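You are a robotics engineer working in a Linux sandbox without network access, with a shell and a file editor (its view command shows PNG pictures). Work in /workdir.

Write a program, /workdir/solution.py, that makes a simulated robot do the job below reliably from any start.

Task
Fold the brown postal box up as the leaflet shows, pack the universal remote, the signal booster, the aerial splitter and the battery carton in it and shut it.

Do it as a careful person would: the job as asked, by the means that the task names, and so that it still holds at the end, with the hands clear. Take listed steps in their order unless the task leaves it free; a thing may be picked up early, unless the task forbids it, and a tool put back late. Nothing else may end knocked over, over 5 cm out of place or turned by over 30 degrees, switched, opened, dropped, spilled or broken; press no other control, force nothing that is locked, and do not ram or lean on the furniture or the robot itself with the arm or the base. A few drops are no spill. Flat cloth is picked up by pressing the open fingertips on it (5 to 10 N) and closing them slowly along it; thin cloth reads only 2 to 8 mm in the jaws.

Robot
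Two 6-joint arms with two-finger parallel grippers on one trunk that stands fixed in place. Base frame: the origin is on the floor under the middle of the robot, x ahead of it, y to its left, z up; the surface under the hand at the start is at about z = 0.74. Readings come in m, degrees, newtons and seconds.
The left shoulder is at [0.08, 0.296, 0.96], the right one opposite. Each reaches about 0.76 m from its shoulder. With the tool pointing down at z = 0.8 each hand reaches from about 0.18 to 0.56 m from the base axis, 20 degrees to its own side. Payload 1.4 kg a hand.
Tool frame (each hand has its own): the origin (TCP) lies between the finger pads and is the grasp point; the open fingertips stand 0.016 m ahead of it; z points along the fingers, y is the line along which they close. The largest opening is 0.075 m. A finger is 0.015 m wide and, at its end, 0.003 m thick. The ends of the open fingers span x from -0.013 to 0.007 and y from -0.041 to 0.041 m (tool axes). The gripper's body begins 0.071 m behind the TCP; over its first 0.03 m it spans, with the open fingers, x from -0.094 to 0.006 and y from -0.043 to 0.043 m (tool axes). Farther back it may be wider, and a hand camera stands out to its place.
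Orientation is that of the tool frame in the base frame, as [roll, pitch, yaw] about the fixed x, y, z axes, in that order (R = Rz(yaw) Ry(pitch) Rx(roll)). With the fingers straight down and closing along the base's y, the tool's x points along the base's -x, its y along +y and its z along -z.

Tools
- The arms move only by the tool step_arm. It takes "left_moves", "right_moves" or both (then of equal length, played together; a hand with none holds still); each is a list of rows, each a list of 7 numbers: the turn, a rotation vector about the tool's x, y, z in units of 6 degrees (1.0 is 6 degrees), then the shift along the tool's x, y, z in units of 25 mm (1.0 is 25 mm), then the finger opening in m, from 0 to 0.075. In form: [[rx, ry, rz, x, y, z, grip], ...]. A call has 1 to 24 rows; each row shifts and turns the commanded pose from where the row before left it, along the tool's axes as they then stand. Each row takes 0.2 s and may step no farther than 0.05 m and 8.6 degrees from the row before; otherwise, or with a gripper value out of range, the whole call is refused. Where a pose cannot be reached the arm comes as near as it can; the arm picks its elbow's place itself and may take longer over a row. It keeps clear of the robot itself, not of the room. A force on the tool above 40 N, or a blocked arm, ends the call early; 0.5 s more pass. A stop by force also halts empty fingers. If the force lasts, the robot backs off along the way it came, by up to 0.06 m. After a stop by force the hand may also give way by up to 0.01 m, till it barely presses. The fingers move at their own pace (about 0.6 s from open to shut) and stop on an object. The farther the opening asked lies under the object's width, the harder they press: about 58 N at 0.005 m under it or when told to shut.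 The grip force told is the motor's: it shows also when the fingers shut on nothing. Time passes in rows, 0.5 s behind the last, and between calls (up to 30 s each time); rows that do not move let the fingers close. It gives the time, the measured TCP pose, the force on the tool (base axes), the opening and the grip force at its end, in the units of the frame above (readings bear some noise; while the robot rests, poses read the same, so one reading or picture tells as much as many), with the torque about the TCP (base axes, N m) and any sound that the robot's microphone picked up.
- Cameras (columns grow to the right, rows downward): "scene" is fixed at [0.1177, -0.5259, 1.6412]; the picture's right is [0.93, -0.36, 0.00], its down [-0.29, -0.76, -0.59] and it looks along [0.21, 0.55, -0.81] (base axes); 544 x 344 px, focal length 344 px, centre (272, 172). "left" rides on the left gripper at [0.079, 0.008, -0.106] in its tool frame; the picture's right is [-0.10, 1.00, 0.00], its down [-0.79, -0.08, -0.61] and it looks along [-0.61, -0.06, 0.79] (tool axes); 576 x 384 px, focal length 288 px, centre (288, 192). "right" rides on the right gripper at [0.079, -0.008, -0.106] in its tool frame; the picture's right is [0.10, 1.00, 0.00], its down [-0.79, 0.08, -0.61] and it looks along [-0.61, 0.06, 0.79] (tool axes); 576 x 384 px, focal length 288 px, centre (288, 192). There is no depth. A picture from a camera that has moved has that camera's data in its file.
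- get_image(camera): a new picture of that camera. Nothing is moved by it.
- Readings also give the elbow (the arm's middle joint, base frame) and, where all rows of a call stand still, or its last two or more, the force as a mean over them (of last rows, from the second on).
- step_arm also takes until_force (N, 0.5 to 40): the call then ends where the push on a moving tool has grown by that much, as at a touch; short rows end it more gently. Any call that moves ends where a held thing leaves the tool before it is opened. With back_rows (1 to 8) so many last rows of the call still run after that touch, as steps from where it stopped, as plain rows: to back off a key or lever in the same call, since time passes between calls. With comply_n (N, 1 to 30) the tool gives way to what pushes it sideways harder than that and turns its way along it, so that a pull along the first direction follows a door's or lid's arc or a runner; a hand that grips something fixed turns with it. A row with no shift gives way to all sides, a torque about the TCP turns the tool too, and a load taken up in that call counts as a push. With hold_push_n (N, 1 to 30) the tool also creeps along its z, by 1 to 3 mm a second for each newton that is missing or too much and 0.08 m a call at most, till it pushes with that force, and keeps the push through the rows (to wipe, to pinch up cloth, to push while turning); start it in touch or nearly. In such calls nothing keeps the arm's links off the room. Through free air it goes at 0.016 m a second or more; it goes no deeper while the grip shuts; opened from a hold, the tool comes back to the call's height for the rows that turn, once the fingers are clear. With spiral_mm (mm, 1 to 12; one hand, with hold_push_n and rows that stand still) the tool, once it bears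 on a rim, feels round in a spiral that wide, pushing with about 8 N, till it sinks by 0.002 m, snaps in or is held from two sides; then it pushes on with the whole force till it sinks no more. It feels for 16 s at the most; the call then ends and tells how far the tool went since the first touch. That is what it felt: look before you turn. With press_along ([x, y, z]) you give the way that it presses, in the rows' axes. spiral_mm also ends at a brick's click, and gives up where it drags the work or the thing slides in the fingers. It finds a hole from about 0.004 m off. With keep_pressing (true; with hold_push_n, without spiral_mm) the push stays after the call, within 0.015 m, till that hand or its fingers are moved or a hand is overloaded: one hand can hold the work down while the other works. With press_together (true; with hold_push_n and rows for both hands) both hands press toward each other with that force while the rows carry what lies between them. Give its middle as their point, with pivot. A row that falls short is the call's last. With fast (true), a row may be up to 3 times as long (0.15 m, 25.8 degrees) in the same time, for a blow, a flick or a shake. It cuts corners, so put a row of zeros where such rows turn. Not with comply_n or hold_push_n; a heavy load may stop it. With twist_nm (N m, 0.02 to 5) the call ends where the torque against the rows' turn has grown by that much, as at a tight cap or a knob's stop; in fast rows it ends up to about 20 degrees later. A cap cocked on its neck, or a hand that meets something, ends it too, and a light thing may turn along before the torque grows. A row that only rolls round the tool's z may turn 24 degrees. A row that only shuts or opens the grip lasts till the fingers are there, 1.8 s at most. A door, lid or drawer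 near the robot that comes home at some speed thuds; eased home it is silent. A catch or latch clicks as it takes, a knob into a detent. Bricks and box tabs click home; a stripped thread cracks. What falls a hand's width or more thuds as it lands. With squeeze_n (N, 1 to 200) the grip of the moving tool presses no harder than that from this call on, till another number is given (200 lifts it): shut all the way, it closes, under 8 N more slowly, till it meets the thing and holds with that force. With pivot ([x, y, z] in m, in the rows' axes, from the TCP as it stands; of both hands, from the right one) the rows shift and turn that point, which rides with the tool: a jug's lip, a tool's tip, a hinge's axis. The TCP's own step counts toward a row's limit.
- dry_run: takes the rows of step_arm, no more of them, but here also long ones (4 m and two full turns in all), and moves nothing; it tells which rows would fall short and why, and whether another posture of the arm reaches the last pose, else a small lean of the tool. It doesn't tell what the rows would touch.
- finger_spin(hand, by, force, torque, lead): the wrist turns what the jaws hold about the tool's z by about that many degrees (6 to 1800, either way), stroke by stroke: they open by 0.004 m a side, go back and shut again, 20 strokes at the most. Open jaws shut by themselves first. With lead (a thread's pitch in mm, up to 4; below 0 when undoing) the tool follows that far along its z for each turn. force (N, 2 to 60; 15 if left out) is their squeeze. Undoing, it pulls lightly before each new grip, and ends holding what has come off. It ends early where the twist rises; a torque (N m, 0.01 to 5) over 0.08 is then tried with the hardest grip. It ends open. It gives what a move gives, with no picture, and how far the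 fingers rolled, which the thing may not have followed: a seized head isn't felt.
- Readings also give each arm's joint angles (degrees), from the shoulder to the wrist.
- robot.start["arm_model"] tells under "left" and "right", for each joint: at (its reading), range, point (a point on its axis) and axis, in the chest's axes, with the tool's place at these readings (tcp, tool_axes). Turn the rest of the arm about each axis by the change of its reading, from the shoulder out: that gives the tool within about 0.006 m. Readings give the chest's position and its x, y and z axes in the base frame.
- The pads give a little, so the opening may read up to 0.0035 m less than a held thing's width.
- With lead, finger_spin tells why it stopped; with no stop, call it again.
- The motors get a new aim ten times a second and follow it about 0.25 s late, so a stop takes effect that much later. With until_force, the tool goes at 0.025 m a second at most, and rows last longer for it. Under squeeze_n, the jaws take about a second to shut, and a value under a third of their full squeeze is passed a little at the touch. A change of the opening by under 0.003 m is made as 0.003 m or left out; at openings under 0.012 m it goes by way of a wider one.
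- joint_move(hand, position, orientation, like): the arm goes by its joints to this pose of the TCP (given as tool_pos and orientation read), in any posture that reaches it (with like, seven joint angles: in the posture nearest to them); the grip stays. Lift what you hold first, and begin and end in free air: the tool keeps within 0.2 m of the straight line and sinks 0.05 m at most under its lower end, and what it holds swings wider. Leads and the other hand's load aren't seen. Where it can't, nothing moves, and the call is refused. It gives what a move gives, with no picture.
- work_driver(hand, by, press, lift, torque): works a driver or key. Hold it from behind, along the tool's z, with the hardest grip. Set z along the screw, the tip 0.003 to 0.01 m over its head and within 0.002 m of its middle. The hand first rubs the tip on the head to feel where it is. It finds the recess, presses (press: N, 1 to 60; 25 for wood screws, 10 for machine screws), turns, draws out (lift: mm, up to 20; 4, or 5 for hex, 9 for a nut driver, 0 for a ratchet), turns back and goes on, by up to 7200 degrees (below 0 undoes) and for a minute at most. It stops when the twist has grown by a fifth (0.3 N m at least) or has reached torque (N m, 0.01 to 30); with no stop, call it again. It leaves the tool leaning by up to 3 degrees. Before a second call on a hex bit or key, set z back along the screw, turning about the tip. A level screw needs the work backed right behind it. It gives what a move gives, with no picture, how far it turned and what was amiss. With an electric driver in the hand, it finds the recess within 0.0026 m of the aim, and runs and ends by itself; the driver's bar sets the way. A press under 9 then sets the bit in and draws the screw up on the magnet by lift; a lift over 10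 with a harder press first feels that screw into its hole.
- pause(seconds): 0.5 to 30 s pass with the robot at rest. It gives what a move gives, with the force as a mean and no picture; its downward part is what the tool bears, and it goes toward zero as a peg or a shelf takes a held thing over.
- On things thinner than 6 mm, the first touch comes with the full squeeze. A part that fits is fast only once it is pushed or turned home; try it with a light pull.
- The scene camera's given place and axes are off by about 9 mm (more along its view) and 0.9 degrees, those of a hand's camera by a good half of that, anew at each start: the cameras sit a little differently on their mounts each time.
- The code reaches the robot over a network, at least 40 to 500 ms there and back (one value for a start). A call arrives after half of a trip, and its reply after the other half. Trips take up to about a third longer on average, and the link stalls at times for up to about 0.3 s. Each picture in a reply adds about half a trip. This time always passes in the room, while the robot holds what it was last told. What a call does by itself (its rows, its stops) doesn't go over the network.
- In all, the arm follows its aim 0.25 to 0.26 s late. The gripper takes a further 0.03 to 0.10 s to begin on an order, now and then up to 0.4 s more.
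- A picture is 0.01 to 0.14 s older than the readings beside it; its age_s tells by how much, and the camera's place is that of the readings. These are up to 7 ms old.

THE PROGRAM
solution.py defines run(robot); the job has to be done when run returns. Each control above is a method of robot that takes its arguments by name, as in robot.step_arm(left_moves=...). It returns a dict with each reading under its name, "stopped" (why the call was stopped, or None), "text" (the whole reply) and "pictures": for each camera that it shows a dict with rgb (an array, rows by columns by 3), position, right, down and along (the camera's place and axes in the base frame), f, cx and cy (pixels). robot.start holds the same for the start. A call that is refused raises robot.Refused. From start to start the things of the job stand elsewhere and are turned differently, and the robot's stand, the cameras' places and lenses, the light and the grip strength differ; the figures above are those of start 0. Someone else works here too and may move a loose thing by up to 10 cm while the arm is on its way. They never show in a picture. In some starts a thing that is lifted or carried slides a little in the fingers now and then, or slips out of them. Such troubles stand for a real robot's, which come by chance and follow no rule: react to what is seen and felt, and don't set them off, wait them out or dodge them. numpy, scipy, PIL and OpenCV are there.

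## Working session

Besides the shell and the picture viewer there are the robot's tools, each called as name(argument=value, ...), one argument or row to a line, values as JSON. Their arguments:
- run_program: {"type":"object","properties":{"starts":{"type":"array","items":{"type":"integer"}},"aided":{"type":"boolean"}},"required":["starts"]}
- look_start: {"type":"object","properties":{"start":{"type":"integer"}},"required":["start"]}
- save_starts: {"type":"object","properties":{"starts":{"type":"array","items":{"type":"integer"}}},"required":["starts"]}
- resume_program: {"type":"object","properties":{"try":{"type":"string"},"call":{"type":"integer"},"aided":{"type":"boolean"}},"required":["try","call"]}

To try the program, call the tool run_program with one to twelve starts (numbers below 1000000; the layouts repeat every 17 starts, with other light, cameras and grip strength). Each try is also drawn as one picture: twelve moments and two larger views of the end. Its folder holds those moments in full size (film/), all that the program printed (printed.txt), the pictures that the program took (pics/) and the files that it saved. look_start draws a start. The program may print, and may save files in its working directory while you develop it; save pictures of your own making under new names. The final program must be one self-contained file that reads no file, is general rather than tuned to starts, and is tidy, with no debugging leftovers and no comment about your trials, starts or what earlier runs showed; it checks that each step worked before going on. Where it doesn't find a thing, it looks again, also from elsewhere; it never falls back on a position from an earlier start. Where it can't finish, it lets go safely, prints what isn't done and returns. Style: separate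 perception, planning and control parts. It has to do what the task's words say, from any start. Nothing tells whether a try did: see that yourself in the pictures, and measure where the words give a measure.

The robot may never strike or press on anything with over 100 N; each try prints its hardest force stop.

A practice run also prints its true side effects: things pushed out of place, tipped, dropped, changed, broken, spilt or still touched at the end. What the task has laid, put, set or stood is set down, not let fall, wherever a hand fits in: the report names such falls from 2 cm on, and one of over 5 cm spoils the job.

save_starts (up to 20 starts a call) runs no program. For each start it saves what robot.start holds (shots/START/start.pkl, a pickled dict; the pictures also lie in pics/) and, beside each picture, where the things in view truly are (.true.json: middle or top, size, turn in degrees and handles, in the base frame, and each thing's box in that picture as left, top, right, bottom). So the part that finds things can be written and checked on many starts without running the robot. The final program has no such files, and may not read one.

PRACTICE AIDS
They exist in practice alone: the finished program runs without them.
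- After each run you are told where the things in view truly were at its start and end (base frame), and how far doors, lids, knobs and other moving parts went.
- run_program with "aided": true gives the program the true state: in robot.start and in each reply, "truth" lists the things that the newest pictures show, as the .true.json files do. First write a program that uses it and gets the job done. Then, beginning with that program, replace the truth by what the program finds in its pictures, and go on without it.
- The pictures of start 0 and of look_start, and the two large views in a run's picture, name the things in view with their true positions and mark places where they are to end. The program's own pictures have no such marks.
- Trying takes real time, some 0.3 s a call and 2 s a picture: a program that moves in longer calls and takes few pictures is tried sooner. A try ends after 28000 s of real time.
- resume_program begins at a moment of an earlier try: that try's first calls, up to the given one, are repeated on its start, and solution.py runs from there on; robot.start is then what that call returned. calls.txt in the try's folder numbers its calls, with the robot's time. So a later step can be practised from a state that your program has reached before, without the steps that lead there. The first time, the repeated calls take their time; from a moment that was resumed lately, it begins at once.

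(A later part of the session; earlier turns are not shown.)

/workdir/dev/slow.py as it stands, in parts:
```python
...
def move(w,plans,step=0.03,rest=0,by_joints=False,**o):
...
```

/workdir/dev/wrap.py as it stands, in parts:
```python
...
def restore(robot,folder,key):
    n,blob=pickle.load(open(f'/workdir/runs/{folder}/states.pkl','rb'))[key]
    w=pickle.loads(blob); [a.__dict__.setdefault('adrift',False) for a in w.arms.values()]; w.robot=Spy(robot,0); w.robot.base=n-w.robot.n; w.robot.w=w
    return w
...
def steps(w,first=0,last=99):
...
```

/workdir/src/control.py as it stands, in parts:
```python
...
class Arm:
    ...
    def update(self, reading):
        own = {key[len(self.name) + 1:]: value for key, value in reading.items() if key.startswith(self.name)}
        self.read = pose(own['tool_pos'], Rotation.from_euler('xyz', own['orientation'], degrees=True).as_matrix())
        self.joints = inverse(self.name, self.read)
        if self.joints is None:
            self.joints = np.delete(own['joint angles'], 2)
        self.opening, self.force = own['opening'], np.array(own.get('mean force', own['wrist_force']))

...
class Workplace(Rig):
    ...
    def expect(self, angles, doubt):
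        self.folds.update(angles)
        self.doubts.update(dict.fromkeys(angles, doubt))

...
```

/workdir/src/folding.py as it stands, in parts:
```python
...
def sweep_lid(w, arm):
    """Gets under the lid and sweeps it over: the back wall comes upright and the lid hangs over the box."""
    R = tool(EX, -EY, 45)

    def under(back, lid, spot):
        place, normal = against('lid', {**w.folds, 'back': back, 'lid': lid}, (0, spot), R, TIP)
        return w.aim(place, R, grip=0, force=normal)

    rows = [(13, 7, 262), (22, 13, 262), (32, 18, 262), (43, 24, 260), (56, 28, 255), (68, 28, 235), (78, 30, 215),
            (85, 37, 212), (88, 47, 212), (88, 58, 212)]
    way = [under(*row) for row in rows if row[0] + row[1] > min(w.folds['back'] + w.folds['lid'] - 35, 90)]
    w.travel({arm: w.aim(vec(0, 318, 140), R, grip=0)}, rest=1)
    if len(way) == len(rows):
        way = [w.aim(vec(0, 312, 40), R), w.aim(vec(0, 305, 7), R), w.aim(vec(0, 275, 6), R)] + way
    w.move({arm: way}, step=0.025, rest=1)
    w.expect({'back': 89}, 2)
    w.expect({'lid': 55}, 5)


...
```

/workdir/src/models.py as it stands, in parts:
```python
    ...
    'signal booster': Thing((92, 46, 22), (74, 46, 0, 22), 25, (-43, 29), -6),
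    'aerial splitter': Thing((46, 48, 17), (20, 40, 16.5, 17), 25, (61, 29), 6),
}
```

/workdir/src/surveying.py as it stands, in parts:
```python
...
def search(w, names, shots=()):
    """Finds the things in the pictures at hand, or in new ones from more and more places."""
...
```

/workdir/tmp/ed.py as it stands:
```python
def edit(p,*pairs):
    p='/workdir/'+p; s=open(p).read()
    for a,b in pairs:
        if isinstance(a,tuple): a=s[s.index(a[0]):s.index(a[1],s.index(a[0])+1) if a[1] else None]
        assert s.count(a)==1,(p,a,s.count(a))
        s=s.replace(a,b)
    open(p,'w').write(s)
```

```bash
cd /workdir && for f in runs/085_* runs/082_* runs/069_* runs/068_* runs/067_*; do echo -n "${f:14}:"; for k in 11 13 14 15; do grep -a "== .* t[0-9]* $k " $f/log.txt | grep -a -o "bear[+-]=[0-9]*" | sort | cut -d= -f2 | paste -sd/ | tr '\n' ' '; done; grep -a "sweep_lid" -A2 $f/log.txt | grep -a LOOK | head -1 | grep -a -o "true.*| off" | grep -a -o " \(lid\|back\)=[0-9]*" | tr -d '\n'; echo -n " | "; done | fold -w 200; echo; W=130 tmp/lg 085_start76 434 444; sed -n '/^def packing_tilts/,/^def /p' src/planning.py;  sed -n '/^class Grasp/,/^def /p' src/planning.py
```

```text
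73:87/85 87/85 87/85 87/85  lid=50 back=90 | 74:87/87 87/87 87/87 87/87  lid=52 back=90 | 75:86/87 86/87 86/87 86/87  lid=51 back=90 | 76:89/86 89/86 89/86 81/86  lid=107 back=41 | 77:87/89 87/89 87/8
9 87/89  lid=54 back=90 | 78:90/88 90/88 90/88 90/88  lid=53 back=90 | 79:86/88 86/88 86/88 86/88  lid=52 back=90 | 80:87/85 87/85 87/85 87/85  lid=52 back=90 | 81:87/86 87/86 87/86 87/86  lid=53 back
=90 | 82:87/88 87/88 87/88 87/88  lid=51 back=90 | 63:87/85 87/85 87/85 87/85  lid=51 back=90 | 64:86/85 86/85 86/85 86/85  lid=53 back=90 | 65:88/85 88/85 88/85 88/85  lid=51 back=90 | 66:89/86 89/86
 89/86 89/86  lid=52 back=90 | 67:90/87 90/87 90/87 90/87  lid=53 back=90 | 68:86/86 86/86 86/86 86/86  lid=51 back=90 | 69:90/89 90/89 90/89 90/89  lid=52 back=90 | 70:     | 71:87/87 87/87 87/87 87/
87  lid=53 back=90 | 72:87/87 87/87 87/87 87/87  lid=52 back=90 | 57:87/88 87/88 87/88 87/88  lid=53 back=90 | 58:90/86 90/86 90/86 90/86  | 59:     | 60:87/86 87/86 87/86 87/86  lid=53 back=90 | 61:8
9/89     | 62:87/90 87/90 87/90 87/90  lid=50 back=90 | 35:88/86 88/86 88/86 88/86  lid=50 back=90 | 48:87/86 87/86 87/86 87/86  lid=50 back=90 | 49:90/88 90/88 90/88   | 50:90/87 90/87 90/87 90/87  l
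id=53 back=90 | 51:86/85 86/85 86/85 86/85  lid=52 back=90 | 52:90/91 90/91 90/91 90/91  lid=46 back=90 | 53:90/86 90/86 90/86 90/86  lid=51 back=90 | 54:87/87 87/87 87/87 87/87  lid=52 back=90 | 55:8
6/86 86/86 86/86 86/86  lid=51 back=90 | 56:88/85 88/85 88/85 88/85  lid=45 back=90 | 26:87/90 87/90 87/90 87/90  lid=52 back=90 | 33:87/86 87/86 87/86 87/86  lid=51 back=90 | 34:89/87 89/87 89/87 89/
87  lid=53 back=90 | 35:     | 36:89/85 89/85 89/85 89/85  lid=46 back=90 | 37:86/87 86/87 86/87 86/87  lid=47 back=90 | 44:87/88 87/88 87/88 87/88  lid=51 back=90 | 47:88/88 88/88 88/88 88/88  lid=52
 back=90 | 
 [434] t743 pack/pick_up 8 r p[626.2 -260.1 18.4] F[1 -0 1] o75.0 
 [435] t746 pack/pick_up 4 r p[625.5 -260.2 16] F[5 -0 0] o47.5 G25 
 [436] t747 pack/pick_up 2 r p[627.4 -260.3 26.4] F[-0 1 -2] o47.5 G26 
 [437] t751 put_in_box/carry 19 r p[317.1 4 87.5] F[-3 -4 0] o47.5 G25 
 [438] LOOK r sup 198 ag 0 shift [-0.4 -0.3 -0.6] dbox [-2.1 -0.7] be [-0.6 -1.2] -0.4 | true side+=90 bear+=89 fear+=90 rim=90 in
 [439] t755 pack/put_in_box 12 r p[324.9 2.3 20.4] F[-4 -5 8] o47.5 G26 
 [440] t756 put_in_box/let_go 4 r p[325.3 1.8 20.6] F[-1 -1 4] o53.2 
 [441] t757 put_in_box/let_go 1 r p[325.3 1.8 20.5] F[-0 -1 5] o53.2 
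 [442] t759 pack/put_in_box 6 r p[328.2 5 77.2] F[1 1 -2] o53.5 
 [443] t761 pack/put_in_box 4 r p[327.2 4.7 117.5] F[0 -0 -2] o75.0 
 [444] SIGHT r aerial splitter q36.5 ov0.96 sh1.00 moved [5.2 -0.5] err [0.7 2.2]
== [444] t761 15 packing the aerial splitter: box(402,31,-91) wing+=94 flap=65 bear+=81 fear+=90 wing-=98 inner=89 side+=89 rim=90
def packing_tilts(w, name):
    """The tilts at which the hand fits between the walls and stays clear of the robot."""
    place = slot(w, name, 0, THINGS[name].nudge)
    return [tilt for tilt in TILTS
            if 5 <= tilt <= 25 and clearance(TRUNK, hand_points(Grasp(None, 0, 0, tilt, 0).at(place), 0)) > 0.006]


def plan_grasp(w, name, tilts=TILTS):
class Grasp:
    """A way to take a thing: the arm, which way round, how far askew and tilted, and how wide the jaws stand."""

    def __init__(self, arm, turn, askew, tilt, opening):
        self.arm, self.turn, self.askew, self.tilt, self.opening = arm, turn, askew, tilt, opening

    def at(self, place, back=0.0):
        x = place[:3, :3] @ rot(EZ, self.turn + self.askew)[:, 0]
        R = tool(x, -x, self.tilt)
        return pose(place[:3, 3] + vec(z=0.004 + back) - R @ TIP, R)


def slot(w, name, turn, aside=0.0):
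```

```bash
cd /workdir && grep -a -o "^ *\[[0-9]*\] LOOK.*true.*| off\|^== .*" runs/085_start76/log.txt | python -c "
import sys,re
last=None
for l in sys.stdin:
    m=re.search(r'bear\+=(-?\d+)',l); n=re.search(r'\[(\d+)\]',l); s=re.search(r'side\+=(\d+)',l)
    if m and (m[1]!=last or l[0]=='='): print(n[1]+('=' if l[0]=='=' else ''),m[1],'s'+s[1] if s else '',end=' | '); last=m[1]
"; echo; grep -a "put_in_box 1[0-9]" runs/085_*/log.txt | awk 'NR%4==0' | cut -c10-120; python tmp/sv.py 2 1 085_start76:438,444
```

```text
135 -34 s88 | 137= -34 s88 | 152= -34 s88 | 167= -34 s79 | 181= -34 s79 | 193 89 s77 | 196= 89 s77 | 210= 89 s89 | 295= 89 s90 | 321= 89 s90 | 347= 89 s90 | 372= 89 s90 | 391= 89 s90 | 408= 89 s90 | 427= 89 s90 | 444= 81 s89 | 461 160 s89 | 464 94  | 488 162 s89 | 491 96  | 556= 96 s89 | 
start73/log.txt:  [447] t704 pack/put_in_box 12  r p[329.1  11.5  28.5] F[-2. -1. 12.] o47.3 G21   
start74/log.txt:  [443] t772 pack/put_in_box 12  r p[324.6  14.3  22.2] F[-3. -2.  5.] o47.4 G22   
start75/log.txt:  [506] t786 pack/put_in_box 12  r p[329.6 -23.6  23.5] F[-1. -1.  8.] o47.3 G22   
start76/log.txt:  [439] t755 pack/put_in_box 12  r p[324.9   2.3  20.4] F[-4. -5.  8.] o47.5 G26   
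start77/log.txt:  [418] t679 pack/put_in_box 12  r p[313.6   1.4  22.6] F[-2. -2. 10.] o47.4 G23   
start78/log.txt:  [452] t859 pack/put_in_box 12  r p[345.5  -6.8  25.1] F[1. 0. 6.] o47.3 G21   
start79/log.txt:  [428] t702 pack/put_in_box 12  r p[344.5  -1.6  26.7] F[-2. -1.  8.] o47.2 G24   
start80/log.txt:  [425] t706 pack/put_in_box 12  r p[355.8  17.2  26.6] F[-0.  0.  7.] o47.3 G22   
start81/log.txt:  [443] t740 pack/put_in_box 12  r p[337.2   9.7  26.7] F[0. 2. 9.] o47.4 G24   
start82/log.txt:  [450] t931 pack/put_in_box 12  r p[337.8  -0.9  28. ] F[-0. -0.  5.] o47.4 G24   
```

View /workdir/tmp/v.png

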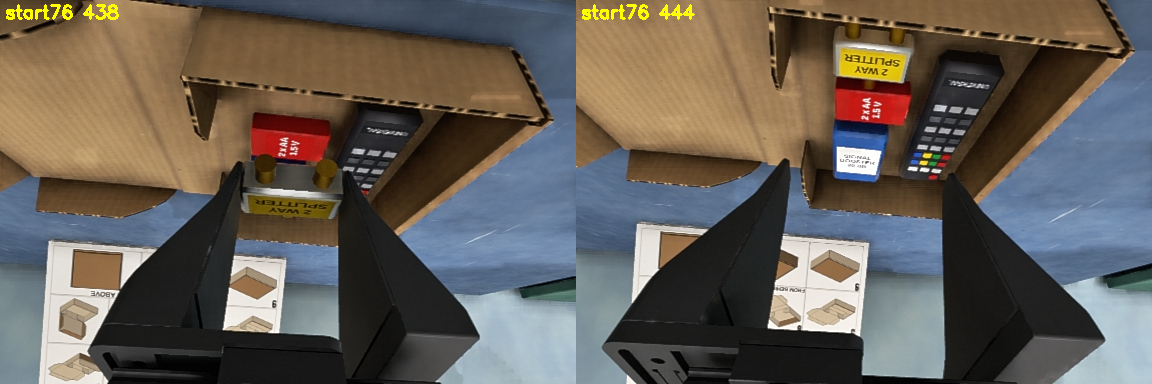

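```bash
cd /workdir
python - <<'EOF'
import sys; sys.path.insert(0,'tmp')
from ed import edit
edit('src/models.py',("25, (61, 29), 6)","25, (61, 25), 6)"))
edit('src/folding.py',("    w.move({arm: way}, step=0.025, rest=1)\n    w.expect({'back': 89}, 2)","    w.move({arm: way}, step=0.01, rest=1)\n    w.expect({'back': 89}, 2)"))
EOF
cat > solution.py <<'EOF'
import sys; sys.path.insert(0,'/workdir/dev')
from wrap import *
def run(robot):
    w=restore(robot,'085_start76',16); W[0]=w; job.ATTEMPTS=1
    TRACE.update(sweep_lid='left'); TRACE_KEYS.extend(['back','lid','back ear+','wing+'])
    steps(w,16,16)
EOF
```

```text
(no output)
```

resume_program(
  try="085_start76",
  call=444,
  aided=true,
)

```text
start 76: the program ran to its end; ended at 827 s after 33 calls; force stops 0; side effects: none; picture: runs/087_start76/film.png
truly, at the start (base frame, m): brown postal box middle [0.484, -0.038, 0.741], turned 166.0 degrees; universal remote middle [0.585, 0.243, 0.749], turned -122.0 degrees; brown postal box inside top [0.484, -0.04, 0.743], turned 166.0 degrees; signal booster middle [0.361, -0.453, 0.751], turned -3.0 degrees; aerial splitter middle [0.636, -0.262, 0.748], turned -102.0 degrees; battery carton middle [0.351, 0.227, 0.748], turned 82.0 degrees; brown postal box right side middle [0.362, -0.007, 0.741], turned to 0.0 degrees (shut 90.0, open 0.0); brown postal box right front ear middle [0.389, 0.097, 0.741], turned to -0.0 degrees (shut 90.0, open 0.0); brown postal box right back ear middle [0.336, -0.109, 0.741], turned to 0.0 degrees (shut 90.0, open 0.0); brown postal box right lid wing middle [0.32, -0.213, 0.741], turned to 0.0 degrees (shut 90.0, open 0.0); brown postal box front wall middle [0.511, 0.065, 0.741], turned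 to -0.0 degrees (shut 90.0, open 0.0); brown postal box back wall middle [0.458, -0.141, 0.741], turned to -0.0 degrees (shut 90.0, open 0.0); brown postal box lid middle [0.433, -0.239, 0.741], turned to 0.0 degrees (shut 90.0, open 0.0); brown postal box wall top middle [0.518, 0.092, 0.741], turned to -0.0 degrees (shut 90.0, open 0.0); brown postal box inner wall middle [0.524, 0.119, 0.741], turned to -0.0 degrees (shut 90.0, open 0.0); brown postal box lid flap middle [0.409, -0.332, 0.741], turned to 0.0 degrees (shut 90.0, open 0.0)
truly, at the end (base frame, m): brown postal box middle [0.39, 0.049, 0.741], turned 179.0 degrees; universal remote middle [0.397, 0.087, 0.752], turned -91.0 degrees; brown postal box inside top [0.39, 0.047, 0.743], turned 179.0 degrees; signal booster middle [0.442, 0.036, 0.754], turned 102.0 degrees; aerial splitter middle [0.328, 0.042, 0.751], turned -101.0 degrees; battery carton middle [0.372, 0.02, 0.751], turned -180.0 degrees; brown postal box lid flap middle [0.388, -0.086, 0.921], turned to 64.9 degrees (shut 90.0, open 0.0); brown postal box wall top middle [0.391, 0.127, 0.791], turned to 90.3 degrees (shut 90.0, open 0.0); brown postal box right lid wing middle [0.293, -0.072, 0.84], turned to 93.7 degrees (shut 90.0, open 0.0); brown postal box lid middle [0.388, -0.091, 0.834], turned to 60.8 degrees (shut 90.0, open 0.0); brown postal box front wall middle [0.391, 0.13, 0.766], turned to 89.4 degrees (shut 90.0, open 0.0); brown postal box inner wall middle [0.391, 0.123, 0.766], turned to 88.9 degrees (shut 90.0, open 0.0); brown postal box right side middle [0.288, 0.05, 0.766], turned to 89.2 degrees (shut 90.0, open 0.0); brown postal box back wall middle [0.389, -0.056, 0.75], turned to 20.1 degrees (shut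 90.0, open 0.0); brown postal box right back ear middle [0.315, -0.027, 0.766], turned to 93.3 degrees (shut 90.0, open 0.0); brown postal box left side middle [0.492, 0.047, 0.766], turned to 89.2 degrees (shut 90.0, open 0.0)
truly, parts that move: brown postal box right side turns from 90 (shut) to 0 (open) degrees: 0 at the start, 0 to 89.4 on the way, 89.2 at the end; brown postal box right front ear turns from 90 (shut) to 0 (open) degrees: -0 at the start, -0 to 89.6 on the way, 89.6 at the end; brown postal box right back ear turns from 90 (shut) to 0 (open) degrees: 0 at the start, 0 to 159.9 on the way, 93.3 at the end; brown postal box right lid wing turns from 90 (shut) to 0 (open) degrees: 0 at the start, 0 to 113.1 on the way, 93.7 at the end; brown postal box front wall turns from 90 (shut) to 0 (open) degrees: -0 at the start, -0 to 89.4 on the way, 89.4 at the end; brown postal box back wall turns from 90 (shut) to 0 (open) degrees: -0 at the start, -0 to 42.4 on the way, 20.1 at the end; brown postal box lid turns from 90 (shut) to 0 (open) degrees: 0 at the start, 0 to 105.7 on the way, 60.8 at the end; brown postal box wall top turns from 90 (shut) to 0 (open) degrees: -0 at the start, -0 to 90.3 on the way, 90.3 at the end
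FAILED 16 ['[469] shutting the lid: the box is not where, or not as, it was last seen']
```

```bash
cd /workdir && grep -a "sweep_lid" runs/087_start76/log.txt | cut -c1-150
```

```text
  [458] t789 shut_lid/sweep_lid 14  r p[ 389.4 -297.8  149.5] F[-4.  2.  1.] o0.0 >> lid=8   
  [460] t794 shut_lid/sweep_lid 24  r p[ 390.3 -233.5   61.3] F[ 2. -3. -2.] o0.0 >> lid=14 wing+=91   
  [462] t800 shut_lid/sweep_lid 24  r p[389.9 -65.3 157.6] F[-0. -1.  3.] o0.0 >> lid=79 wing+=91   
  [464] t804 shut_lid/sweep_lid 12  r p[389.4   2.5 106.5] F[-3. -4.  2.] o0.0 >> lid=105 wing+=113 back=42   
```

```bash
cd /workdir && ls && wc -l src/*.py && cat solution.py
```

```text
backup
build.py
dev
pics
runs
shots
solution.py
src
start0
tmp
   224 src/control.py
   532 src/folding.py
    96 src/geometry.py
   169 src/handling.py
    93 src/job.py
   146 src/models.py
   464 src/perception.py
   260 src/planning.py
   145 src/surveying.py
  2129 total
import sys; sys.path.insert(0,'/workdir/dev')
from wrap import *
def run(robot):
    w=restore(robot,'085_start76',16); W[0]=w; job.ATTEMPTS=1
    TRACE.update(sweep_lid='left'); TRACE_KEYS.extend(['back','lid','back ear+','wing+'])
    steps(w,16,16)
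```

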